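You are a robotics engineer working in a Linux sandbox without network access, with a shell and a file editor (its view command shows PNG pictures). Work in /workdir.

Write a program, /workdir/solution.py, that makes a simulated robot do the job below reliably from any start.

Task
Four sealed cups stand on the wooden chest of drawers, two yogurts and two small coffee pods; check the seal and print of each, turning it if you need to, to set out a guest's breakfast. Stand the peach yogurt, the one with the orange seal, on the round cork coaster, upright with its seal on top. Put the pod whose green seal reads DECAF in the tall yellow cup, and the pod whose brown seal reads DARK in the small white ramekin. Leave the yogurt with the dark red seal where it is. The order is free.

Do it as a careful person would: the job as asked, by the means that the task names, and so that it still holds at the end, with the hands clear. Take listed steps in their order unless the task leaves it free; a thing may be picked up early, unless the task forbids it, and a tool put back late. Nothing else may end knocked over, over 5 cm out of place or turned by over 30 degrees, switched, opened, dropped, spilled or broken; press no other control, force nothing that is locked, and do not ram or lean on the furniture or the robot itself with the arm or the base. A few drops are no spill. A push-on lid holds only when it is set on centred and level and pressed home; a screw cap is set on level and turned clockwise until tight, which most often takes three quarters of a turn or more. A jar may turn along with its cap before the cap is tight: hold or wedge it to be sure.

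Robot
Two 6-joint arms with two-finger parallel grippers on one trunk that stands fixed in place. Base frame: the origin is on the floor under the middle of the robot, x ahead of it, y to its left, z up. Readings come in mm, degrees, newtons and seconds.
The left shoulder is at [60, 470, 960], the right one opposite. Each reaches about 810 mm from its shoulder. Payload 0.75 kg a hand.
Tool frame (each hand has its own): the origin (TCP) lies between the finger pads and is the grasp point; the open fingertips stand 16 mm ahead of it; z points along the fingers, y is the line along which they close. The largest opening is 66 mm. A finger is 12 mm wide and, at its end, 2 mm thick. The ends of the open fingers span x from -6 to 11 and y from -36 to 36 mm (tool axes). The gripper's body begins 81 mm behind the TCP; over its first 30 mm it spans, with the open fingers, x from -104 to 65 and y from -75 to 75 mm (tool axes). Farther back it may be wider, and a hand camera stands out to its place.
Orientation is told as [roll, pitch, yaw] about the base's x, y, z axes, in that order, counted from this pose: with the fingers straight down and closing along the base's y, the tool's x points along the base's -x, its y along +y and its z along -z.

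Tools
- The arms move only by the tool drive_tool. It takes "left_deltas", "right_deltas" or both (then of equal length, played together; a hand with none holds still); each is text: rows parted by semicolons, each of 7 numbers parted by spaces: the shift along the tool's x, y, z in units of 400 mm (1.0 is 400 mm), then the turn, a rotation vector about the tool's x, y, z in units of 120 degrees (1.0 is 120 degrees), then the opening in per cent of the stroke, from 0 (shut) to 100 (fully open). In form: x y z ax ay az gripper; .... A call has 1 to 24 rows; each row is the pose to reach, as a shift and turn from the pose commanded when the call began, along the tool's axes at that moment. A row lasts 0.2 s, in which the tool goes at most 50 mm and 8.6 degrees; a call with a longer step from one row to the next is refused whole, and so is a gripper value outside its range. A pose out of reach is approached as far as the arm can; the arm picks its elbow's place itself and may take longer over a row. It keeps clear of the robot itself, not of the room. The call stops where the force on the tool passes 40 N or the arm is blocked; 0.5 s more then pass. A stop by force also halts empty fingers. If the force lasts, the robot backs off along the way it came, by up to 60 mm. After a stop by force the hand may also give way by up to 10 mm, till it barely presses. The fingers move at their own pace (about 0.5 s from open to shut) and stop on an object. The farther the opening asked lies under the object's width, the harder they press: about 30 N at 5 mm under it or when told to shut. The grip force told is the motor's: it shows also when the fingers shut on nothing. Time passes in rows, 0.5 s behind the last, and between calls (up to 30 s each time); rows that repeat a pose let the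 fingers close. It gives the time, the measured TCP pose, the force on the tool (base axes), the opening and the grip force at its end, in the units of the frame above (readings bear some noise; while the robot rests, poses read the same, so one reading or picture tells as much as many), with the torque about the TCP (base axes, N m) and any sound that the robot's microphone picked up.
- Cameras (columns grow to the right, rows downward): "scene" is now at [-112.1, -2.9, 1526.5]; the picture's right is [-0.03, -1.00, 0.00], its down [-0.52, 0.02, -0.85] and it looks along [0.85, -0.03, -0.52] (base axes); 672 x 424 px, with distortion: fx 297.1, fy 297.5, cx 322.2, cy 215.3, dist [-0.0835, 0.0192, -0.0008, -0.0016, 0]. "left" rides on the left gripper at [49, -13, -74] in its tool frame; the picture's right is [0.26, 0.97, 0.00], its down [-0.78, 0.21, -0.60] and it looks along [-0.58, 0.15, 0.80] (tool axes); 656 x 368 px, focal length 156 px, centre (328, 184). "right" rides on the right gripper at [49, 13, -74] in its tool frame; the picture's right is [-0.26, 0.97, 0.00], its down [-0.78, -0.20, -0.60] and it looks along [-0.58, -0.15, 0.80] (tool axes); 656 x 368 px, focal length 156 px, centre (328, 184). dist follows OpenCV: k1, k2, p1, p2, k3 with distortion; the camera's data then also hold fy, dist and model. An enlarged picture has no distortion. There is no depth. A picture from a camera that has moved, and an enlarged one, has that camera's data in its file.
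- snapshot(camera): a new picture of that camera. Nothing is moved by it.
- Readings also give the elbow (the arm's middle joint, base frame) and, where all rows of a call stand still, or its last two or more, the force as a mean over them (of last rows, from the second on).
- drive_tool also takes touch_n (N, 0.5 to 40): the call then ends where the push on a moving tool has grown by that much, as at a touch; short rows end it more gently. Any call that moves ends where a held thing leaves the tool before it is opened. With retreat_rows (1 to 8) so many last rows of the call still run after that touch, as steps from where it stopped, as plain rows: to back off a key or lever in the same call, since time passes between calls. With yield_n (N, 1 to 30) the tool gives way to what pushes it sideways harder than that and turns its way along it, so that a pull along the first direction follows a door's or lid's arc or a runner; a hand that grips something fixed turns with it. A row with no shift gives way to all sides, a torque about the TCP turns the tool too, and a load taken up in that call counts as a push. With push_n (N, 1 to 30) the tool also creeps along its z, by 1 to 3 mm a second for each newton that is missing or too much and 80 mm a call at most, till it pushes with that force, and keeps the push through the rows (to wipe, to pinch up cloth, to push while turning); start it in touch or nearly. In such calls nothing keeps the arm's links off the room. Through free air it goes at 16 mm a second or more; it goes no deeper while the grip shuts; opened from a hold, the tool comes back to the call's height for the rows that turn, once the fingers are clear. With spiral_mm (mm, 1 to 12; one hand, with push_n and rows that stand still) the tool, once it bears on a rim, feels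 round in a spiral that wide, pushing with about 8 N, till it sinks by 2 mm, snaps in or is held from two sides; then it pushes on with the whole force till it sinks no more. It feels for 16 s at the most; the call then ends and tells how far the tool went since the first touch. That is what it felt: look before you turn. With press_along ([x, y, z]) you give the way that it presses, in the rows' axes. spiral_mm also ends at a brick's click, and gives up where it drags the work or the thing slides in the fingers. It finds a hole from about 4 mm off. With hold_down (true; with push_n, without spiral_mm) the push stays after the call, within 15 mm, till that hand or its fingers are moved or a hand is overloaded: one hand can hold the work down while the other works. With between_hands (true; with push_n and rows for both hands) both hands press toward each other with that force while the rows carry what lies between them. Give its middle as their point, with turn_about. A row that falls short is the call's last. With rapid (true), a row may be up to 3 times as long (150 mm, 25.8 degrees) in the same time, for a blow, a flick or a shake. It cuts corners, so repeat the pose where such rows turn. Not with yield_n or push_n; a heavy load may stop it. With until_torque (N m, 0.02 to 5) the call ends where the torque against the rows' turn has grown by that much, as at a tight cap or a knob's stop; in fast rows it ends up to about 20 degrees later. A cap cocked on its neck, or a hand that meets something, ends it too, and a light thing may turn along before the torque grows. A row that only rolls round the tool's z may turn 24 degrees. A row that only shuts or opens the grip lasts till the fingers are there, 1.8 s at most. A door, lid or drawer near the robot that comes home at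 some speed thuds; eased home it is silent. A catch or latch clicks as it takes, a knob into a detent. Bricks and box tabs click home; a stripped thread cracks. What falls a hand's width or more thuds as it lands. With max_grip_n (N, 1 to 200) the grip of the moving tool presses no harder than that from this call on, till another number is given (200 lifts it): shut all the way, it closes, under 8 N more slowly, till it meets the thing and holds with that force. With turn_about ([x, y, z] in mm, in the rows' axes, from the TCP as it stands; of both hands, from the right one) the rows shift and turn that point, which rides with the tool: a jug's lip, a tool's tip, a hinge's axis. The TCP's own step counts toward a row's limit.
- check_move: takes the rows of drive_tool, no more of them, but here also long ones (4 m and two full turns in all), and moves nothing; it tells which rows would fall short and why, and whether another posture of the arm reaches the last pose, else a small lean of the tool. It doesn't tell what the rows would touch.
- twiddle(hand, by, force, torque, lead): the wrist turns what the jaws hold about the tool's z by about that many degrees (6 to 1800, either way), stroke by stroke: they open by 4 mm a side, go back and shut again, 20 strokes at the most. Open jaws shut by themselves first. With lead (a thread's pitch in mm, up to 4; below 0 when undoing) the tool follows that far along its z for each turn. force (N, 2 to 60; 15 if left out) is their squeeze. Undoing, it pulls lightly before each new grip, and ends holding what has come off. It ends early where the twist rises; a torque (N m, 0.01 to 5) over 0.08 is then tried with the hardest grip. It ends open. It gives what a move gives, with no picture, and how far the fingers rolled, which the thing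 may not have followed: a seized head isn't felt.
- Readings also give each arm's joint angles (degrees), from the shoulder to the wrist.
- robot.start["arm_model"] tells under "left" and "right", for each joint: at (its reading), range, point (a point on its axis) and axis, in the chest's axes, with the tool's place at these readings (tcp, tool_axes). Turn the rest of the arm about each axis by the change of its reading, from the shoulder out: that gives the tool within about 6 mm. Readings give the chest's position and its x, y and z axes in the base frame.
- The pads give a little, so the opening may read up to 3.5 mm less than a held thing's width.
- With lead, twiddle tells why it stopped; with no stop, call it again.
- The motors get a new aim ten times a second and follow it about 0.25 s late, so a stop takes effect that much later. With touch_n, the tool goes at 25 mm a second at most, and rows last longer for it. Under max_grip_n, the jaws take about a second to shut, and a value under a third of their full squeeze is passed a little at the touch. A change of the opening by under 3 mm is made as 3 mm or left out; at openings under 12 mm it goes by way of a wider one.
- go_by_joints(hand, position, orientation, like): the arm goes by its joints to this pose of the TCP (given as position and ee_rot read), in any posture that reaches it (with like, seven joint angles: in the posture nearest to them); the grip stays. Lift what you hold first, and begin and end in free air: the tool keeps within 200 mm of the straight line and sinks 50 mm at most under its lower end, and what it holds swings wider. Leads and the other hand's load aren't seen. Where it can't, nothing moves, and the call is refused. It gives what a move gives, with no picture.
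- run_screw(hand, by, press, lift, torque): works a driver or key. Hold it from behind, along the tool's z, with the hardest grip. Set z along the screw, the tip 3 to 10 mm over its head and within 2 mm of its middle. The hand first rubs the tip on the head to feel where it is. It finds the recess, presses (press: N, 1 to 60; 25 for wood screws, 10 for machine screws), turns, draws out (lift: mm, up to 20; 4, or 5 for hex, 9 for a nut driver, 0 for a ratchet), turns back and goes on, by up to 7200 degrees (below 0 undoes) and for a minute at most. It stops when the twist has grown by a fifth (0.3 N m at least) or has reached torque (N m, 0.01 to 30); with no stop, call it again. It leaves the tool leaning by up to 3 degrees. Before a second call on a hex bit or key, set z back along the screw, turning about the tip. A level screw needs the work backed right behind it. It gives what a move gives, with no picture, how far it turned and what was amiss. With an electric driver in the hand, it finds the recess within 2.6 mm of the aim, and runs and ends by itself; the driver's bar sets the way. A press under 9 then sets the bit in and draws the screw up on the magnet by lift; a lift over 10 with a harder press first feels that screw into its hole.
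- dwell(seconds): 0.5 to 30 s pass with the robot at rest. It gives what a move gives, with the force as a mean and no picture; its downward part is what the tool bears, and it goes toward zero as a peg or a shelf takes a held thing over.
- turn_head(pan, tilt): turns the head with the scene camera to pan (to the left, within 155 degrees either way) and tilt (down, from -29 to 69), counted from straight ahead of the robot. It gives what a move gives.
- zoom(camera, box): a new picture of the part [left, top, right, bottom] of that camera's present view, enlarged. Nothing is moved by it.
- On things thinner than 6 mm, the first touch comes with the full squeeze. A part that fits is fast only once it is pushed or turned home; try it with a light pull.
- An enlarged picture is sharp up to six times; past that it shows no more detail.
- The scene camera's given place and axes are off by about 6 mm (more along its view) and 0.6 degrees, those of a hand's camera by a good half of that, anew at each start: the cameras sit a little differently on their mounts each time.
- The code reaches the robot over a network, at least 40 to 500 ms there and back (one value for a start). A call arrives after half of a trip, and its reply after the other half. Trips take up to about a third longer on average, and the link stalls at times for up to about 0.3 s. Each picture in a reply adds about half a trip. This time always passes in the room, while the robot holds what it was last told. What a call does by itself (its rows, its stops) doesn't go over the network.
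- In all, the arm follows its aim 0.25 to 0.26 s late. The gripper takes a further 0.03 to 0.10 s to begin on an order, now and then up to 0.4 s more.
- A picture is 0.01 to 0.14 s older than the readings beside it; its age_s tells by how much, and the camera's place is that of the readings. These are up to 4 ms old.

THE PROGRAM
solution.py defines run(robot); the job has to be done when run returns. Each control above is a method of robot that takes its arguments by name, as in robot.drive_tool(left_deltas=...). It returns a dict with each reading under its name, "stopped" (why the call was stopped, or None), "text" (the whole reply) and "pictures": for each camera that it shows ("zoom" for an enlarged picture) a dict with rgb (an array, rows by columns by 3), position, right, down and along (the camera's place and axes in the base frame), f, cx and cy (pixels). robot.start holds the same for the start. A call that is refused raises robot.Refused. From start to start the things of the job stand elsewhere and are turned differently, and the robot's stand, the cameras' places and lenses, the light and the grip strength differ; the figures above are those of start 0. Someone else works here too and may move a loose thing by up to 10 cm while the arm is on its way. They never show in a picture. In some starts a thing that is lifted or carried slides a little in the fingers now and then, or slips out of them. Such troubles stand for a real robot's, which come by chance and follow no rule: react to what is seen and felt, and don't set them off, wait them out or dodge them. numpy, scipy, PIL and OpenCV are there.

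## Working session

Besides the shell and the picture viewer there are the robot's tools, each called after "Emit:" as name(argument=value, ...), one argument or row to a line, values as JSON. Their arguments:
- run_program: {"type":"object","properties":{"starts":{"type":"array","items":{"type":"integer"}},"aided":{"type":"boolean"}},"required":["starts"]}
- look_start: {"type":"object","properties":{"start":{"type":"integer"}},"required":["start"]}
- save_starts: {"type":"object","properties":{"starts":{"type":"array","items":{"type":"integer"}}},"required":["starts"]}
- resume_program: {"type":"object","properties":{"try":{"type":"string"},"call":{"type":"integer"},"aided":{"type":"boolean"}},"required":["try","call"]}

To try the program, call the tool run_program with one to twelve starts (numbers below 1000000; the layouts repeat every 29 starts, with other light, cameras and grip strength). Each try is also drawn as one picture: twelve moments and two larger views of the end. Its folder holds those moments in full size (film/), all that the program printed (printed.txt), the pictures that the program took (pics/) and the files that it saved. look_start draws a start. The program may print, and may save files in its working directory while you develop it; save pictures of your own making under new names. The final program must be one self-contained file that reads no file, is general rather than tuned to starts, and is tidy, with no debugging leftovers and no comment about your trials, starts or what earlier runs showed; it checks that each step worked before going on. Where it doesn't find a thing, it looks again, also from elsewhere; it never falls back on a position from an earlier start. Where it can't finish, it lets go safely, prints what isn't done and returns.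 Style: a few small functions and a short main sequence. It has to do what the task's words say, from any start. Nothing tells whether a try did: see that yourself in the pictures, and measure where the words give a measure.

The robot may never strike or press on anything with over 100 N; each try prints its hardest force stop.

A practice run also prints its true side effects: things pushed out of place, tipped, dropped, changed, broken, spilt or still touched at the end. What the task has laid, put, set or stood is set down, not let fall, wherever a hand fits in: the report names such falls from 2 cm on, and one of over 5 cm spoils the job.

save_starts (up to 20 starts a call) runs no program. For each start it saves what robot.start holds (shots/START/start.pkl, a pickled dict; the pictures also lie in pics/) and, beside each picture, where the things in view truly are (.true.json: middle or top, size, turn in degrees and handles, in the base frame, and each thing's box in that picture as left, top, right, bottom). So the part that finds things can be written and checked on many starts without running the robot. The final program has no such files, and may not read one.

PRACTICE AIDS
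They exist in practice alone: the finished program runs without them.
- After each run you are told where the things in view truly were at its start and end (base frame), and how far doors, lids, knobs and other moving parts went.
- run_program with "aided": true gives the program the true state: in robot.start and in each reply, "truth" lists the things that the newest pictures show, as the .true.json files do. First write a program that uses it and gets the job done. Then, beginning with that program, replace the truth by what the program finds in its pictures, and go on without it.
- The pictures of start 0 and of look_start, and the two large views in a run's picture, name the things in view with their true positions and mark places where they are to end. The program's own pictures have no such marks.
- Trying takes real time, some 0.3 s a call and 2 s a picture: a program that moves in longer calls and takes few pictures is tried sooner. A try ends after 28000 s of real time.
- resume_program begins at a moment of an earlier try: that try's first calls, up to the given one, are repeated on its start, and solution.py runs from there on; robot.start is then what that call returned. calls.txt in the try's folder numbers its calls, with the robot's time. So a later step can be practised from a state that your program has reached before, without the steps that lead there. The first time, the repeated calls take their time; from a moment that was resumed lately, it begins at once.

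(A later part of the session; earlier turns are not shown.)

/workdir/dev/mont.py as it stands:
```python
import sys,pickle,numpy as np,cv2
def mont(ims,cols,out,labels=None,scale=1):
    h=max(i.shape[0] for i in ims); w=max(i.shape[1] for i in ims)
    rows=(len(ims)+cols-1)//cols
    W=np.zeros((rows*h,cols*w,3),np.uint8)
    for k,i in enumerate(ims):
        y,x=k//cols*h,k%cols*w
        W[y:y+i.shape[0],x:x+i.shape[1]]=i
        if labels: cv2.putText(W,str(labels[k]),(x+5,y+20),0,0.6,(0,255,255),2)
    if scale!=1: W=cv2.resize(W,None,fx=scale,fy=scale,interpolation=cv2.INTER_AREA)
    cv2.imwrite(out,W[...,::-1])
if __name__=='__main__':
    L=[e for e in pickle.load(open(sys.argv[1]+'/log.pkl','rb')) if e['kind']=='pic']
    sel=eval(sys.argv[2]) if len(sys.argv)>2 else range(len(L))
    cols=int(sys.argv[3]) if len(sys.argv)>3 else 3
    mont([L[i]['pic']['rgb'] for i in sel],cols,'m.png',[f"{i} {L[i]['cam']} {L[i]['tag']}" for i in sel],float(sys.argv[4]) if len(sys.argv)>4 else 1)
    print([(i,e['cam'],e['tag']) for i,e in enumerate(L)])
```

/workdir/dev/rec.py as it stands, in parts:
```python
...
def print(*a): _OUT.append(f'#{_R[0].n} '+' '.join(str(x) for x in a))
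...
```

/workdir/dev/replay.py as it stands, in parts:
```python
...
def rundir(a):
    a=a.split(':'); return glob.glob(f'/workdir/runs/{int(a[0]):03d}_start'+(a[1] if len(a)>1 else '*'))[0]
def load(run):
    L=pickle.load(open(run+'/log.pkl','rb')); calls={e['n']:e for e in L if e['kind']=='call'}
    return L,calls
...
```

```bash
cd /workdir && cat dev/control.py && cat dev/rec.py
```

```text
SHOULDERS = {'left': np.array([60.0, 470, 960]), 'right': np.array([60.0, -470, 960])}
FINGERS_DOWN = np.diag([-1.0, 1.0, -1.0])
UPPER_ARM, FOREARM, WRIST_BACK, WRIST_REACH = 306, 300, 200, 595
# How far waist, shoulder, elbow and wrist trail their command (degrees) while their angles fall or grow.
LAG_FALLING, LAG_GROWING = np.array([-0.15, -1.0, -0.8, -0.35]), np.array([0.15, 0.45, 0.25, 0.3])
STROKE = 66
PAD = np.array([2.0, 0, 8])
HAND_POINTS = np.concatenate([*both_fingers(np.linspace([5, 3, 16], [24, 29, -60], 7), STROKE),
                              grid([25, 75, 15], 12.5) + [0, 0, -96], grid([15, 30, 15], 15) + [50, 0, -92],
                              grid([35, 35, 70], 35) + [0, 0, -190]])

Approach = namedtuple('Approach', 'room hand pick_axes place_axes')


class Trouble(Exception):
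    """A step did not work out."""


def tool_axes(tilt, heading):
    """Fingers leaning out from straight down by tilt, toward heading (degrees), and closing level."""
    return Rotation.from_euler('yz', [-tilt, heading], degrees=True).as_matrix() @ FINGERS_DOWN


def polar(side, point):
    x, y = (point - SHOULDERS[side])[:2]
    return np.array([np.hypot(x, y), np.degrees(np.arctan2(y, x)), point[2]])


def from_polar(side, radius, bearing, z):
    return SHOULDERS[side] * [1, 1, 0] + radius * radials(np.radians(bearing)) + UP * z


def posture(side, position, axes):
    """The angles of waist, shoulder, elbow and wrist at a pose of the tool, with a point and the axis of each joint."""
    shoulder, wrist = SHOULDERS[side], position - WRIST_BACK * axes[:, 2]
    radius, bearing, z = polar(side, wrist)
    out = radials(np.radians(bearing))
    span = min(np.linalg.norm(wrist - shoulder), UPPER_ARM + FOREARM - 1)
    rise = np.arctan2(z - shoulder[2], radius) + np.arccos((UPPER_ARM ** 2 + span ** 2 - FOREARM ** 2) / (2 * UPPER_ARM * span))
    fold = np.arccos((span ** 2 - UPPER_ARM ** 2 - FOREARM ** 2) / (2 * UPPER_ARM * FOREARM))
    droop = np.arctan2(-axes[2, 2], axes[:, 2] @ out) + rise - fold
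    elbow = shoulder + UPPER_ARM * (np.cos(rise) * out + np.sin(rise) * UP)
    joints = [(shoulder, UP), *((point, np.cross(UP, out)) for point in (shoulder, elbow, wrist))]
    return np.array([bearing, *np.degrees([-rise, fold, droop])]), joints


def lead(side, position, axes, lag):
    """The pose to command so that joints which trail by lag leave the tool at the given pose."""
    for (point, axis), angle in zip(posture(side, position, axes)[1][::-1], lag[::-1]):
        turn = Rotation.from_rotvec(axis * angle, degrees=True).as_matrix()
        position, axes = point + turn @ (position - point), turn @ axes
    return position, axes


class Hand:
    """One arm. Its axes are the read ones put right by what its camera has seen of upright things."""

    def __init__(self, robot, side):
        self.robot, self.side = robot, side
        self.twist, self.mount, self.opening = np.eye(3), None, STROKE
        self.read(robot.start)
        self.aim = self.position, self.read_axes

    def read(self, reply):
        self.position = np.array(reply[self.side + '_position'])
        self.read_axes = Rotation.from_euler('xyz', reply[self.side + '_ee_rot'], degrees=True).as_matrix() @ FINGERS_DOWN
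        self.gap = reply[self.side + '_finger_gap']

    @property
    def axes(self):
        return self.read_axes @ self.twist

    def play(self, poses, **options):
        for first in range(0, len(poses), 24):
            origin, frame = self.aim
            rows = [[*(position - origin) @ frame / 400, *Rotation.from_matrix(frame.T @ axes).as_rotvec(degrees=True) / 120,
                     100 * self.opening / STROKE] for position, axes in poses[first:first + 24]]
            text = '; '.join(' '.join(f'{value:.5f}' for value in row) for row in rows)
            reply = self.robot.drive_tool(**{self.side + '_deltas': text}, **options)
            self.read(reply)
            self.aim = poses[first:first + 24][-1]
            if reply['stopped']:
                self.aim = self.position, self.read_axes
                raise Trouble(f'the {self.side} arm was stopped: {reply["stopped"]}')

    def glide(self, position, axes=None, pace=35):
        """Ease to a pose, swinging about the shoulder at up to pace mm a row and leading the joints' friction."""
        start, end = polar(self.side, self.position), polar(self.side, position)
        turn = np.zeros(3) if axes is None else Rotation.from_matrix(self.read_axes.T @ axes @ self.twist.T).as_rotvec()
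        length = np.linalg.norm((end - start) * [1, np.radians(max(start[0], end[0])), 1])
        count = max(4, int(1.6 * max(length / pace, np.degrees(np.linalg.norm(turn)) / 6)) + 1)
        angles = posture(self.side, self.position, self.read_axes)[0]
        lag = posture(self.side, *self.aim)[0] - angles
        least, most = np.minimum(lag, LAG_FALLING), np.maximum(lag, LAG_GROWING)
        poses = []
        for share in (1 - np.cos(np.pi * np.arange(1, count + 1) / count)) / 2:
            pose = (from_polar(self.side, *(start + share * (end - start))),
                    self.read_axes @ Rotation.from_rotvec(share * turn).as_matrix())
            before, angles = angles, posture(self.side, *pose)[0]
            lag = np.clip(lag + np.clip(5 * (angles - before), -0.6, 0.6), least, most)
            poses.append(lead(self.side, *pose, lag))
        self.play(poses + poses[-1:])
        print('   glide', (position - from_polar(self.side, *start)).round(), 'miss', (position - self.position).round(1))

    def reach(self, position, axes, pace=35, within=3):
        """Glide to a pose, and again while the soft joints leave the tool off it."""
        for _ in range(3):
            self.glide(position, axes, pace)
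            if np.linalg.norm(position - self.position) < within:
                break

    def grip(self, opening, **options):
        self.opening = opening
        self.play([self.aim] * 4, **options)

    def rise(self, z, pace=20):
        if self.position[2] < z - 10:
            self.glide(self.position + UP * (z - self.position[2]), pace=pace)

    def rest(self):
        """Draw back to beside the chest, out of the head's view of it."""
        inward = -35 if self.side == 'left' else 35
        self.rise(1140)
        bearing = polar(self.side, self.position)[1]
        if abs(bearing) < 10 or bearing * inward < 0:
            self.glide(from_polar(self.side, 180, bearing, 1160), tool_axes(40, bearing))
        self.glide(from_polar(self.side, 190, inward, 1160), tool_axes(40, inward))

    def look(self):
        picture = self.robot.snapshot(camera=self.side)['pictures'][self.side]
        if self.mount is None:
            mount, quality = mount_from_fingers(picture, self.side, self.gap)
            print('mount', mount.round(1), round(quality, 2))
            if quality < 0.7:
                raise Trouble('the fingers are not seen clearly')
            self.mount = mount
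        view = View(picture, self.position + self.axes @ self.mount, camera_mount(self.side)[1] @ self.axes.T)
        for finger in both_fingers(FINGER_HULL, self.gap):
            view.hide(self.position + finger @ self.axes.T)
        return view

    def sight(self, view, name, foot, spread, lean):
        """Where an upright thing stands as this arm reckons; how it seems to lean corrects the hand's axes."""
        seen = locate(view, name, foot, spread, lean=lean)
        if seen.quality < 0.5:
            raise Trouble(f'the {name} is not seen from the {self.side} hand')
        upright = turn_onto(seen.axis, UP)
        self.twist = self.read_axes.T @ upright @ self.axes
        print(name, (self.position + upright @ (seen.foot - self.position)).round(1), round(seen.quality, 2),
              'twist', Rotation.from_matrix(self.twist).as_rotvec(degrees=True).round(1))
        return self.position + upright @ (seen.foot - self.position)


def survey(robot):
    """Where each thing stands on the chest, from three enlarged pictures of the head's camera."""
    scene = View(robot.snapshot(camera='scene')['pictures']['scene'])
    found = {}
    for y in (-240, 40, 320):
        middle, spread = np.array([490, y, TOP]), np.array([190, 170, 0])
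        corners = scene.project(middle + (grid([1, 1, 0], 1) * (spread + 45))[:, None] + [0 * UP, 80 * UP]).reshape(-1, 2)
        box = np.clip([*corners.min(0), *corners.max(0)], 0, scene.rgb.shape[1::-1] * 2)
        view = View(robot.zoom(camera='scene', box=[int(v) for v in box])['pictures']['zoom'])
        for name in SHAPES:
            seen = locate(view, name, middle, spread)
            if seen.quality > (found[name].quality if name in found else 0.45):
                found[name] = seen
    print('SURVEY', {n: (*np.round(s.foot[:2]).tolist(), round(float(s.quality), 2)) for n, s in found.items()})
    return {name: seen.foot for name, seen in found.items()}


def room_for(position, axes, things):
    """How near the open hand comes to the things, at a pose and on its way in along the fingers."""
    points = position + np.concatenate([HAND_POINTS - [0, 0, back] for back in (0, 30, 60, 90)]) @ axes.T
    gaps = [np.maximum(np.hypot(*(points - foot)[:, :2].T) - SHAPES[name].cap, points[:, 2] - foot[2] - SHAPES[name].height)
            for name, foot in things.items()]
    return np.min(gaps, initial=15)


def heading_for(side, tilt, spot, headroom, things):
    """The room and the tool's axes of the best way in to a spot that the arm also reaches headroom above it."""
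    best = -np.inf, None
    for swing in (0, -10, 10, -20, 20, -30, 30):
        axes = tool_axes(tilt, polar(side, spot)[1] + swing)
        if np.linalg.norm(spot + UP * headroom - WRIST_BACK * axes[:, 2] - SHOULDERS[side]) < WRIST_REACH:
            best = max(best, (room_for(spot, axes, things) - 0.4 * abs(swing), axes), key=lambda way: way[0])
    return best


def plan(hands, things, name, target, tilts, heights):
    """The hand and its axes for taking a thing and for putting it down, with the most room among the others."""
    ways = []
    for hand in hands:
        for rank, tilt in enumerate(tilts):
            (room, axes), (room_there, axes_there) = (
                heading_for(hand.side, tilt, things[at] + UP * height, 52, {k: v for k, v in things.items() if k not in (name, at)})
                for at, height in zip((name, target), heights))
            far = polar(hand.side, things[name])[0]
            ways.append(Approach(min(room, room_there) - 0.2 * rank - 0.005 * far, hand, axes, axes_there))
    best = max(ways, key=lambda way: way.room)
    if best.room < -10:
        raise Trouble(f'there is no clear way to take the {name} to the {target}')
    print('PLAN', name, best.hand.side, round(best.room, 1), [Rotation.from_matrix(a @ FINGERS_DOWN).as_euler('xyz', degrees=True).round() for a in best[2:]])
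    return best


def pick(hand, name, foot, axes, height, force):
    """Close in on a thing by sight and grip it height above its foot; give where its foot was."""
    offset = UP * height - axes @ PAD
    hand.glide(foot + offset - 110 * axes[:, 2] + UP * 30, axes)
    spread, lean = [30, 30, 20], 4
    for back in (90, 55, 25):
        hand.reach(foot + offset - back * axes[:, 2], axes, 20, 3 if back < 60 else 8)
        foot = hand.sight(hand.look(), name, foot, spread, lean)
        spread, lean = [10, 10, 10], 1
    hand.reach(foot + offset, axes, 10, 2.5)
    hand.grip(0, max_grip_n=force)
    print('gap', hand.gap)
    if hand.gap < 1.7 * SHAPES[name].foot:
        raise Trouble(f'the {name} is not between the fingers')
    return foot


def hull_of(name, foot, axis=UP):
    shape, ring = SHAPES[name], radials(np.linspace(0, 2 * np.pi, 16, endpoint=False))
    points = np.concatenate([ring * shape.foot, ring * shape.cap + UP * shape.cap_z, ring * shape.cap + UP * shape.height])
    return foot + points @ turn_onto(UP, axis).T


def see_held(hand, view, name, hang):
    """Where the held thing's foot now hangs in the tool frame; what it covers is left out of the view."""
    seen = locate(view, name, hand.position + hand.axes @ hang, [6, 6, 10], lean=5)
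    print('held', ((seen.foot - hand.position) @ hand.axes).round(1), seen.axis.round(3), round(seen.quality, 2), hand.gap)
    view.hide(hull_of(name, seen.foot, seen.axis))
    return (seen.foot - hand.position) @ hand.axes if seen.quality > 0.6 else hang


def move_pod(hands, things, name, target):
    rim = SHAPES[target].height
    _, hand, pick_axes, axes = plan(hands, things, name, target, range(35, 70, 3), (46, rim + 10))
    origin = pick(hand, name, things[name], pick_axes, 42, 8)
    hang = (origin - hand.position) @ hand.axes
    hand.rise(hand.position[2] + 20, 10)
    hang = see_held(hand, hand.look(), name, hang)
    hand.rise(TOP + rim + 60)
    foot, spread = things[target], [30, 30, 15]
    for height, short in ((rim + 16, 10), (rim - 8, 3)):
        hand.reach(foot + UP * height - short * unit(axes[:, 2] * [1, 1, 0]) - axes @ hang, axes, 25 if height > rim else 8, 5)
        view = hand.look()
        hang = see_held(hand, view, name, hang)
        foot, spread = hand.sight(view, target, foot, spread, 0.5), [8, 8, 8]
    hand.reach(foot + UP * max(6.5, rim - 37) - axes @ hang, axes, 8, 4)
    hand.grip(hand.gap + 8)
    hand.rise(hand.position[2] + 30, 10)
    hand.opening = STROKE
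    hand.glide(foot + UP * (rim + 85) - 40 * unit(axes[:, 2] * [1, 1, 0]), axes, 20)
    hand.look()


def move_yogurt(hands, things, name, target):
    _, hand, pick_axes, axes = plan(hands, things, name, target, [55], (22, 28))
    origin = pick(hand, name, things[name], pick_axes, 17, 14)
    hang = (origin - hand.position) @ hand.axes
    foot = origin + things[target] - things[name]
    hand.reach(hand.position + UP * 18, pick_axes, 6, 4)
    hand.reach(foot + UP * 19 - axes @ hang, axes, 15, 4)
    view = hand.look()
    view.hide(hull_of(name, hand.position + hand.axes @ hang))
    print('coaster', foot.round(1), locate(view, target, foot, [20, 20, 5]))
    hand.reach(foot + UP * 5.5 - axes @ hang, axes, 5)
    hand.grip(STROKE)
    hand.glide(hand.position - 80 * axes[:, 2], pace=12)
    hand.look()


JOBS = [(move_pod, 'decaf', 'cup'), (move_pod, 'dark', 'ramekin'), (move_yogurt, 'peach', 'coaster')]


def run(robot):
    robot.turn_head(pan=5, tilt=42)
    hands = [Hand(robot, side) for side in SHOULDERS]
    for hand in hands:
        hand.rest()
    for move, name, target in JOBS:
        for attempt in range(3):
            things = survey(robot)
            try:
                if name not in things or target not in things:
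                    raise Trouble('not found')
                move(hands, things, name, target)
                break
            except Trouble as trouble:
                print('TROUBLE', trouble)
                for hand in hands:
                    if hand.position[0] > 260:
                        hand.look()
                        hand.grip(STROKE)
                        hand.glide(hand.position - 50 * hand.axes[:, 2], pace=12)
            finally:
                for hand in hands:
                    if hand.position[0] > 260:
                        hand.rest()
    survey(robot)


# ---- development recorder ----
import pickle as _pk, traceback as _tb, builtins as _bi
_LOG=[]
class _Rec:
    def __init__(s,r):
        s._r=r; s.start=r.start; s.Refused=r.Refused; s.n=0; s.truth={}
        _LOG.append(dict(kind='start',r={k:v for k,v in r.start.items() if k!='pictures'}))
        s.note(r.start,True)
    def note(s,r,quiet=False):
        for t in r.get('truth') or []:
            if 'napkin' in t['name'] or 'door' in t['name'] or 'drawer' in t['name']: continue
            k=t['name'].split()[0]; c=np.array(t['centre']); old=s.truth.get(k)
            if not quiet and (old is None or np.linalg.norm(c-old[0])>1.8 or abs(t.get('tilt',0)-old[1])>2): print('        T',k,c.tolist(),t.get('tilt'))
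            elif old is not None: continue
            s.truth[k]=(c,t.get('tilt',0))
    def __getattr__(s,name):
        f=getattr(s._r,name)
        def call(**kw):
            r=f(**kw); s.n+=1
            _LOG.append(dict(kind='call',n=s.n,name=name,kw=kw,r={k:v for k,v in r.items() if k!='pictures'},pics={k:{a:b for a,b in p.items() if a!='rgb'} for k,p in r.get('pictures',{}).items()}))
            extra=[l for l in r['text'].split('\n') if not l.startswith(('time','left_','right_','chest','head','taken','left joints','right joints')) and 'times; it has' not in l]
            if extra or r['stopped']: print(name,'STOPPED' if r['stopped'] else '',r['stopped'] or '',extra)
            s.note(r)
            return r
        return call
_OUT=[]
def print(*a): _OUT.append(f'#{_R[0].n} '+' '.join(str(x) for x in a))
_locate=locate
def locate(view,name,foot,spread,axis=UP,lean=0.01):
    s=_locate(view,name,foot,spread,axis,lean)
    _LOG.append(dict(kind='locate',n=_R[0].n,name=name,foot=np.array(foot),spread=spread,axis=axis,lean=lean,position=view.position,axes=view.axes,clear=np.packbits(view.clear),out=tuple(s)))
    return s
_run=run; _R=[None]
def run(robot):
    _R[0]=_Rec(robot)
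    try: _run(_R[0])
    except Exception: print('CRASH',_tb.format_exc())
    finally:
        _pk.dump(_LOG,open('log.pkl','wb')); open('out.txt','w').write('\n'.join(_OUT)+'\n')
        _bi.print('\n'.join(l[:160] for l in _OUT if any(k in l for k in('NOTE','TROUBLE','CRASH','Not done','not done'))))
```

View /workdir/m.png

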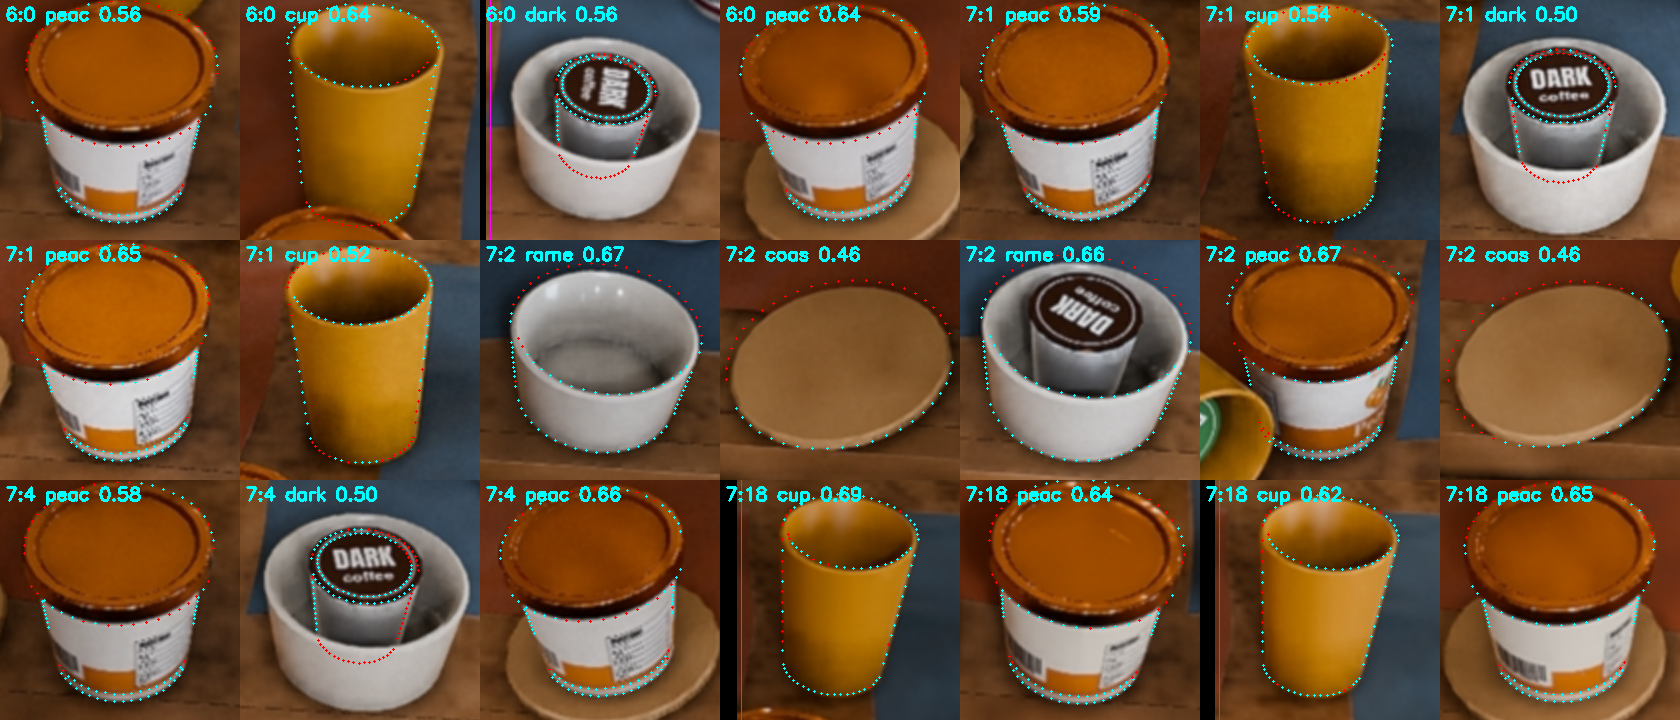

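```bash
cd /workdir && cat dev/evals.py dev/evalh.py dev/lib.py | head -150
```

```text
import sys,time; sys.path.insert(0,'/workdir/dev')
from replay import *
from t1 import NM
np.set_printoptions(suppress=True,precision=1,linewidth=200)
def surveys(run):
    L,calls=load(run); T={}; cur=[]
    for n,c in calls.items():
        for t in c['r'].get('truth') or []:
            for k,v in NM.items():
                if t['name'].startswith(v): T[k]=t
        if c['pics'] and 'zoom' in c['pics'] and c['kw']['camera']=='scene':
            cur.append((n,picture(run,calls,n)[1]))
            if len(cur)==3: yield cur,dict(T); cur=[]
        elif c['pics']: cur=[]
if __name__=='__main__':
  ims=[];lab=[]; Z=float(sys.argv[1]); which=eval(sys.argv[2])
  for a in sys.argv[3:]:
    S=list(surveys(rundir(a)))
    for cur,T in [S[i] for i in which]:
        good={};bad={}; t0=time.time()
        for (n,p),y in zip(cur,(-240,40,320)):
            v=View(p)
            for k in SHAPES:
                s=locate(v,k,np.array([490,y,TOP]),[190,170,Z]); e=(s.foot-T[k]['centre'])*[1,1,0]+[0,0,s.foot[2]-TOP]
                d=good if np.hypot(*e[:2])<30 else bad
                if s.quality>d.get(k,(0,))[0]: d[k]=(s.quality,e,v,s)
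        print(a,n,'%.0fs'%(time.time()-t0),' '.join(f"{k[:4]} {good[k][0]:.2f}{good[k][1].round().astype(int)}" if k in good else f'{k[:4]} --' for k in SHAPES),'| false',' '.join(f'{k[:4]} {b[0]:.2f}' for k,b in bad.items() if b[0]>.3))
        for k,(q,e,v,s) in good.items():
            if q<.7:
                u=(v.project(s.foot+UP*SHAPES[k].height/2)*2).astype(int); im=np.pad(draw(v,[(k,s)],2),((120,120),(120,120),(0,0))); ims.append(im[u[1]:u[1]+240,u[0]:u[0]+240].copy()); lab.append(f'{a} {k[:4]} {q:.2f}')
  if ims: mont(ims[:21],7,'/workdir/m.png',lab)
import sys,time; sys.path.insert(0,'/workdir/dev')
from replay import *
from lib import rot_of
from t1 import NM
np.set_printoptions(suppress=True,precision=1,linewidth=200)
def cases(run):
    L,calls=load(run); T={}; r=None; mounts={}
    for n,c in calls.items():
        for t in c['r'].get('truth') or []:
            for k,v in NM.items():
                if t['name'].startswith(v): T[k]=t
        if c['name']=='drive_tool': r=c['r']
        if c['pics'] and list(c['pics'])[0] in('left','right'):
            h,p=picture(run,calls,n); gap=r[h+'_finger_gap']
            if h not in mounts: mounts[h]=mount_from_fingers(p,h,gap)
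            pos,R=np.array(r[h+'_position']),rot_of(r[h+'_ee_rot'])
            yield n,h,p,gap,pos,R,mounts[h],dict(T),[e for e in L if e['kind']=='locate' and e['n']==n]
if __name__=='__main__':
  rng=np.random.default_rng(0); ims=[];lab=[]; names=sys.argv[1].split(',')
  for a in sys.argv[2:]:
    for n,h,p,gap,pos,R,(m,mq),T,es in cases(rundir(a)):
        view=View(p,pos+R@m,camera_mount(h)[1]@R.T)
        for f in both_fingers(FINGER_HULL,gap): view.hide(pos+f@R.T)
        for e in es:
            k=e['name']; t=T[k]
            held=e['spread'][0]==6
            if held: view.clear=view.clear
            elif len(es)>1 or k=='coaster': view.clear=np.unpackbits(e['clear'])[:view.clear.size].reshape(view.clear.shape).copy()
            if k not in names or t['tilt']>15: continue
            c=np.array(t['centre'])-UP*(SHAPES[k].height/2+.3); t0=time.time()
            s=locate(view,k,c+rng.uniform(-1,1,3)*([2,2,2] if held else [12,12,3]),[10,10,10] if held else [30,30,12],lean=4)
            F=turn_onto(s.axis,UP); err=pos+F@(s.foot-pos)-c; tw=Rotation.from_matrix(R.T@F@R).as_rotvec(degrees=True)
            print(a,n,h[0],k,'held' if held else '','q %.2f (%.2f)'%(s.quality,e['out'][2]),'err',err,'tw',tw,'mq %.2f'%mq,'%.1fs'%(time.time()-t0))
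            if s.quality<.65 or np.linalg.norm(err)>12: ims.append(draw(view,[(k,s)],1.15)[:280,170:590].copy()); lab.append(f'{a}/{n} {k} {s.quality:.2f}')
  if ims: mont(ims[:16],4,'/workdir/m.png',lab)
import numpy as np, pickle, cv2, time
from scipy.spatial.transform import Rotation as Rot
R0=np.diag([-1.,1.,-1.])
SH={'left':np.array([60.,470,960]),'right':np.array([60.,-470,960])}
LOG=[]
def rot_of(e): return Rot.from_euler('xyz',e,degrees=True).as_matrix()@R0
def aim(tilt,yaw,roll=0): return rot_of([0,-tilt,yaw])@Rot.from_euler('z',roll,degrees=True).as_matrix()
def radial(hand,p): d=np.asarray(p)[:2]-SH[hand][:2]; return np.degrees(np.arctan2(d[1],d[0]))
def truth(r,name): return np.array([t for t in r['truth'] if t['name'].startswith(name)][0]['centre'])
class Arm:
    def __init__(s,robot,hand):
        s.robot=robot; s.hand=hand; s.grip=100; s.take(robot.start); s.cp=s.p.copy(); s.cR=s.R.copy()
    def take(s,r):
        s.r=r; h=s.hand
        s.p=np.array(r[h+'_position']); s.R=rot_of(r[h+'_ee_rot']); s.gap=r[h+'_finger_gap']; s.F=np.array(r[h+'_force'])
    def show(s,tag=''):
        r=s.r;h=s.hand
        print(tag,'t',r['time'],'p',s.p,'cmd-p',np.round(s.cp-s.p,1),'e',r[h+'_ee_rot'],'dR',np.round(Rot.from_matrix(s.cR@s.R.T).as_rotvec(degrees=True),1),'F',s.F,'gap',s.gap,r[h+'_gripper_force'],'q',r[h+'_joint angles'],r['stopped'] or '', [l for l in r['text'].split('\n') if ':' not in l or 'sound' in l])
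    def go(s,p=None,R=None,grip=None,step=30,turn=7,hold=0,**kw):
        p=s.cp if p is None else np.asarray(p,float); R=s.cR if R is None else R
        if grip is not None: s.grip=grip
        d=s.cR.T@(p-s.cp); w=Rot.from_matrix(s.cR.T@R).as_rotvec(degrees=True)
        n=max(1,int(np.ceil(max(np.linalg.norm(d)/step,np.linalg.norm(w)/turn))))
        if n+hold>24:
            f=0.5
            s.go(s.cp+f*(p-s.cp),s.cR@Rot.from_rotvec(w*f,degrees=True).as_matrix(),step=step,turn=turn,**kw)
            if s.r['stopped']: return s.r
            return s.go(p,R,step=step,turn=turn,hold=hold,**kw)
        fs=[(i+1)/n for i in range(n)]+[1]*hold
        rows=';'.join(' '.join(f'{v:.5f}' for v in [*(d*f/400),*(w*f/120),s.grip]) for f in fs)
        r=s.robot.drive_tool(**{s.hand+'_deltas':rows},**kw)
        s.take(r); s.cp=p.copy(); s.cR=R.copy()
        if r['stopped']: print('STOP',r['stopped']); s.cp=s.p.copy(); s.cR=s.R.copy()
        LOG.append(dict(kind='move',hand=s.hand,cp=s.cp.copy(),cR=s.cR.copy(),r={k:v for k,v in r.items() if k!='pictures'}))
        return r
    def settle(s,p,R=None,n=2,**kw):
        p=np.asarray(p,float)
        s.go(p+(s.cp-s.p)*[0,0,1],R,**kw)
        for i in range(n):
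            if np.linalg.norm(p-s.p)<1: break
            s.go(s.cp+p-s.p)
def shot(robot,cam,box=None,tag='',arm=None):
    r=robot.snapshot(camera=cam) if box is None else robot.zoom(camera=cam,box=[int(v) for v in box])
    pic=r['pictures'][cam if box is None else 'zoom']
    LOG.append(dict(kind='pic',cam=cam,tag=tag,pic=pic,truth=r.get('truth'),r=None if arm is None else {k:v for k,v in arm.r.items() if k!='pictures'}))
    return pic
def project(pic,P):
    P=np.atleast_2d(P)-pic['position']
    x=P@pic['right']; y=P@pic['down']; z=P@pic['along']
    x=x/z;y=y/z
    if 'dist' in pic:
        k1,k2,p1,p2,k3=pic['dist']; r2=x*x+y*y; k=1+k1*r2+k2*r2*r2+k3*r2**3
        x,y=x*k+2*p1*x*y+p2*(r2+2*x*x),y*k+p1*(r2+2*y*y)+2*p2*x*y
    return np.stack([pic['f']*x+pic['cx'],pic.get('fy',pic['f'])*y+pic['cy']],1)
def zoom_at(robot,base,P,w=112,tag='',arm=None,cam='scene'):
    u,v=project(base,P)[0]; H,W=base['rgb'].shape[:2]; h=w*H/W
    u=np.clip(u,w/2,W-w/2); v=np.clip(v,h/2,H-h/2)
    return shot(robot,cam,[u-w/2,v-h/2,u+w/2,v+h/2],tag,arm)
def save(): pickle.dump(LOG,open('log.pkl','wb'))
```

```bash
cd /workdir && python3 dev/evals.py 4.9 "[0]" 6:0 7:1 7:2 7:4 7:18; cat dev/replay.py dev/show.py
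```

```text
6:0 8 5s deca 0.97[-1  3  7] dark 0.87[2 3 5] peac 0.62[ 9  4 -5] cher 0.82[5 2 2] cup 0.63[8 5 1] rame 0.94[6 3 0] coas 1.00[ 6  5 -1] | false 
7:1 9 5s deca 0.98[ 7 -8  8] dark 0.94[ 5 -9  7] peac 0.86[ 5 -9  8] cher 0.87[ 10 -11   3] cup 0.63[ 8 -9  6] rame 0.97[ 7 -9  4] coas 1.00[14 -5 -1] | false coas 0.36 peac 0.31
7:2 8 5s deca 1.00[ -5 -15  -3] dark 0.97[-7 -6  2] peac 0.77[ -3 -11  -4] cher 0.73[-4 -9 -4] cup 0.71[ -7 -12  -4] rame 0.80[  0 -10  -8] coas 0.48[ -4 -12  -3] | false coas 0.39
7:4 8 5s deca 0.93[  7 -10   4] dark 0.90[  4 -11   8] peac 0.82[  4 -11   7] cher 0.87[  9 -13   4] cup 0.78[ 10 -11   4] rame 0.92[  9 -12   2] coas 1.00[14 -8 -3] | false 
7:18 9 4s deca 0.98[ -3 -12   3] dark 0.87[  0 -12   0] peac 0.70[ -5 -11   5] cher 0.82[  1 -12   0] cup 0.73[ -6 -10   5] rame 0.97[ -1 -12   0] coas 0.98[ -1 -11   0] | false 
import sys,os,json,glob; sys.path.insert(0,'/workdir/dev')
import pickle,numpy as np,cv2
from vision import *
from mont import mont
from t1 import draw
def rundir(a):
    a=a.split(':'); return glob.glob(f'/workdir/runs/{int(a[0]):03d}_start'+(a[1] if len(a)>1 else '*'))[0]
def load(run):
    L=pickle.load(open(run+'/log.pkl','rb')); calls={e['n']:e for e in L if e['kind']=='call'}
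    return L,calls
def picture(run,calls,n):
    (k,p),=calls[n]['pics'].items(); p=dict(p)
    files=sorted([f for f in glob.glob(run+'/pics/*.png') if not os.path.basename(f).startswith('000')],key=lambda f:int(os.path.basename(f).split('_')[0]))
    order=[m for m,c in calls.items() if c['pics']]
    f=files[order.index(n)-len(order)]; assert f.endswith(k+'.png'),(f,k)
    p['rgb']=cv2.imread(f)[...,::-1].copy(); return k,p
def view_of(run,calls,e):
    k,p=picture(run,calls,e['n']); v=View(p,e['position'],e['axes']); v.clear=np.unpackbits(e['clear'])[:v.clear.size].reshape(v.clear.shape).copy(); return k,v
if __name__=='__main__':
    run=rundir(sys.argv[1]); L,calls=load(run)
    sel=eval(sys.argv[2]) if len(sys.argv)>2 else None
    ims=[];lab=[]
    for n,c in calls.items():
        if not c['pics']: continue
        k,p=picture(run,calls,n)
        if (sel is None and k in('scene','zoom')) or (sel is not None and n not in sel): continue
        es=[e for e in L if e['kind']=='locate' and e['n']==n]
        v=view_of(run,calls,es[-1])[1] if es else View(p)
        im=draw(v,[(e['name'],Sighting(*e['out'])) for e in es if k!='zoom' or e['out'][2]>.4],1.3)
        ims.append(im[:300,190:660].copy() if k in('left','right') and len(sys.argv)<5 else im); lab.append(f"{n} "+' '.join(f"{e['name'][:3]}{e['out'][2]:.2f}" for e in es if k!='zoom' or e['out'][2]>.4))
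    cols=int(sys.argv[3]) if len(sys.argv)>3 else 4
    mont(ims,cols,'/workdir/m.png',lab,min(1,1700/cols/max(i.shape[1] for i in ims)))
import sys; sys.path.insert(0,'/workdir/dev')
from replay import *
# usage: show.py cols scale run:start:n,n ... [raw]
cols=int(sys.argv[1]); S=float(sys.argv[2]); ims=[];lab=[]; raw='raw' in sys.argv
for a in sys.argv[3:]:
    if a=='raw': continue
    run=rundir(a); L,calls=load(run)
    for n in map(int,a.split(':')[2].split(',')):
        k,p=picture(run,calls,n); es=[e for e in L if e['kind']=='locate' and e['n']==n and (k!='zoom' or e['out'][2]>.4)]
        v=view_of(run,calls,es[-1])[1] if es else View(p)
        im=cv2.resize(p['rgb'],None,fx=S,fy=S,interpolation=cv2.INTER_CUBIC) if raw else draw(v,[(e['name'],Sighting(*e['out'])) for e in es],S)
        ims.append(im[:int(240*S),int(150*S):int(510*S)].copy() if k in('left','right') else cv2.resize(im,(int(360*S),int(360*S*im.shape[0]/im.shape[1])),interpolation=cv2.INTER_AREA)[:int(240*S)]); lab.append(f"{a.split(':')[1]}/{n} "+' '.join(f"{e['name'][:3]}{e['out'][2]:.2f}" for e in es if k!='zoom'))
mont(ims,cols,'/workdir/m.png',lab)
```

View /workdir/m.png

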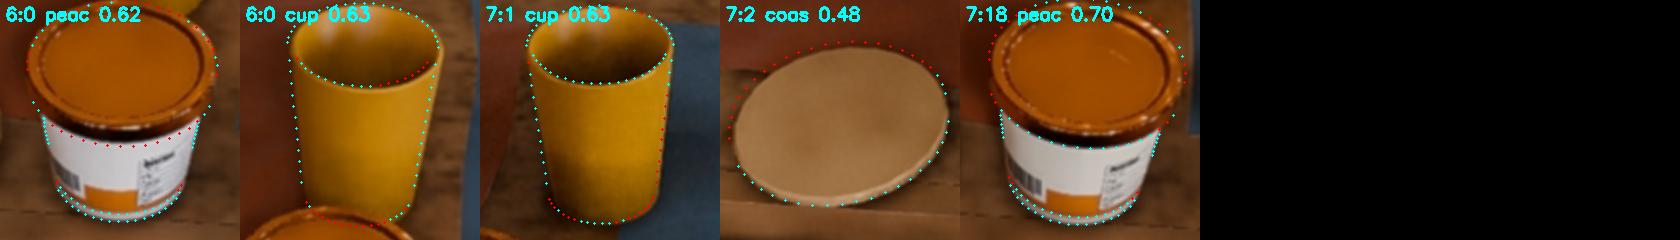

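```bash
cd /workdir && cp m.png m1.png; python3 dev/evals.py 14 "[0]" 6:0 7:1 7:2 7:4 7:18; cat start0/pics/000_scene.json; python3 - <<'E'
import sys; sys.path.insert(0,'dev')
from replay import *
for a in ['6:0','7:1','7:2','7:4','7:18']:
    run=rundir(a); L,calls=load(run)
    for n,c in calls.items():
        if c['pics'] and n<10:
            k,p=list(c['pics'].items())[0]; print(a,n,k,{x:(np.round(y,3).tolist() if not isinstance(y,str) else y) for x,y in p.items() if x in('position','f','fy','cx','cy','dist')},c['kw'].get('box'))
E
```

```text
6:0 8 8s deca 1.00[-4  2 10] dark 0.95[-4  6 11] peac 0.73[-7  4 13] cher 0.82[3 3 4] cup 0.70[-14   3  16] rame 0.94[3 3 3] coas 1.00[ 6  6 -1] | false coas 0.35
7:1 9 9s deca 1.00[  4 -11  11] dark 0.99[-2 -7 14] peac 0.88[ 2 -9 11] cher 0.87[ 13 -11   1] cup 0.82[ -6 -11  16] rame 0.97[ 8 -9  4] coas 1.00[14 -5 -1] | false coas 0.36 peac 0.32
7:2 8 9s deca 0.99[ -2 -13  -6] dark 0.98[-6 -7  0] peac 0.80[ -1 -10  -6] cher 0.84[  6 -11 -14] cup 0.72[-10 -13  -2] rame 0.93[  7 -11 -15] coas 1.00[  9  -7 -19] | false coas 0.37
7:4 8 11s deca 0.98[  2 -13   9] dark 0.98[-2 -9 15] peac 0.82[  3 -11   9] cher 0.88[  8 -13   5] cup 0.81[ 14 -10   1] rame 0.98[  6 -11   5] coas 0.98[13 -8 -2] | false coas 0.37
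7:18 9 9s deca 0.98[ -6 -13   6] dark 0.96[ -4 -10   5] peac 0.71[ -5 -11   5] cher 0.82[  1 -13  -1] cup 0.77[ -8 -10   7] rame 0.97[ -1 -12   1] coas 1.00[  5 -11  -6] | false 
{"position": [-112.1, -2.9, 1526.5], "right": [-0.0305, -0.9995, 0.0], "down": [-0.5201, 0.0159, -0.854], "along": [0.8536, -0.026, -0.5203], "f": 297.1, "cx": 322.2, "cy": 215.3, "fy": 297.5, "dist": [-0.0835, 0.0192, -0.0008, -0.0016, 0], "model": "radial", "age_s": 0.021}6:0 5 scene {'position': [-119.3, 7.7, 1509.4], 'f': 297.1, 'cx': 322.2, 'cy': 215.3, 'fy': 297.5, 'dist': [-0.084, 0.019, -0.001, -0.002, 0.0]} None
6:0 6 zoom {'position': [-119.3, 7.7, 1509.4], 'f': 739.7, 'cx': -70.0, 'cy': 211.1} [353, 136, 596, 294]
6:0 7 zoom {'position': [-119.3, 7.7, 1509.4], 'f': 816.2, 'cx': 328.6, 'cy': 232.9} [212, 132, 437, 283]
6:0 8 zoom {'position': [-119.3, 7.7, 1509.4], 'f': 793.5, 'cx': 691.0, 'cy': 250.9} [77, 129, 315, 273]
7:1 6 scene {'position': [-119.3, 7.7, 1509.4], 'f': 294.1, 'cx': 322.2, 'cy': 215.3, 'fy': 294.5, 'dist': [-0.084, 0.019, -0.001, -0.002, 0.0]} None
7:1 7 zoom {'position': [-119.3, 7.7, 1509.4], 'f': 741.1, 'cx': -72.4, 'cy': 211.1} [353, 137, 594, 293]
7:1 8 zoom {'position': [-119.3, 7.7, 1509.4], 'f': 813.4, 'cx': 327.2, 'cy': 231.7} [214, 133, 436, 283]
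7:1 9 zoom {'position': [-119.3, 7.7, 1509.4], 'f': 795.4, 'cx': 691.3, 'cy': 251.6} [80, 129, 315, 273]
7:2 5 scene {'position': [-119.4, 7.5, 1509.5], 'f': 391.9, 'cx': 322.2, 'cy': 215.3, 'fy': 392.4, 'dist': [-0.084, 0.019, -0.001, -0.002, 0.0]} None
7:2 6 zoom {'position': [-119.4, 7.5, 1509.5], 'f': 746.9, 'cx': -57.9, 'cy': 212.1} [363, 111, 672, 318]
7:2 7 zoom {'position': [-119.4, 7.5, 1509.5], 'f': 817.4, 'cx': 329.2, 'cy': 231.9} [177, 106, 473, 305]
7:2 8 zoom {'position': [-119.4, 7.5, 1509.5], 'f': 798.8, 'cx': 692.7, 'cy': 251.2} [0, 101, 312, 292]
7:4 5 scene {'position': [-119.3, 7.6, 1509.6], 'f': 299.0, 'cx': 322.2, 'cy': 215.3, 'fy': 299.3, 'dist': [-0.084, 0.019, -0.001, -0.002, 0.0]} None
7:4 6 zoom {'position': [-119.3, 7.6, 1509.6], 'f': 739.0, 'cx': -69.9, 'cy': 209.8} [353, 136, 598, 295]
7:4 7 zoom {'position': [-119.3, 7.6, 1509.6], 'f': 815.8, 'cx': 328.7, 'cy': 231.4} [211, 132, 438, 284]
7:4 8 zoom {'position': [-119.3, 7.6, 1509.6], 'f': 795.1, 'cx': 693.7, 'cy': 249.4} [75, 129, 314, 274]
7:18 6 scene {'position': [-119.5, 7.6, 1509.3], 'f': 353.8, 'cx': 322.2, 'cy': 215.3, 'fy': 354.3, 'dist': [-0.084, 0.019, -0.001, -0.002, 0.0]} None
7:18 7 zoom {'position': [-119.5, 7.6, 1509.3], 'f': 740.1, 'cx': -70.0, 'cy': 213.3} [359, 120, 648, 308]
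7:18 8 zoom {'position': [-119.5, 7.6, 1509.3], 'f': 815.6, 'cx': 328.4, 'cy': 232.9} [191, 116, 459, 296]
7:18 9 zoom {'position': [-119.5, 7.6, 1509.3], 'f': 794.7, 'cx': 692.6, 'cy': 251.7} [30, 112, 313, 284]
```

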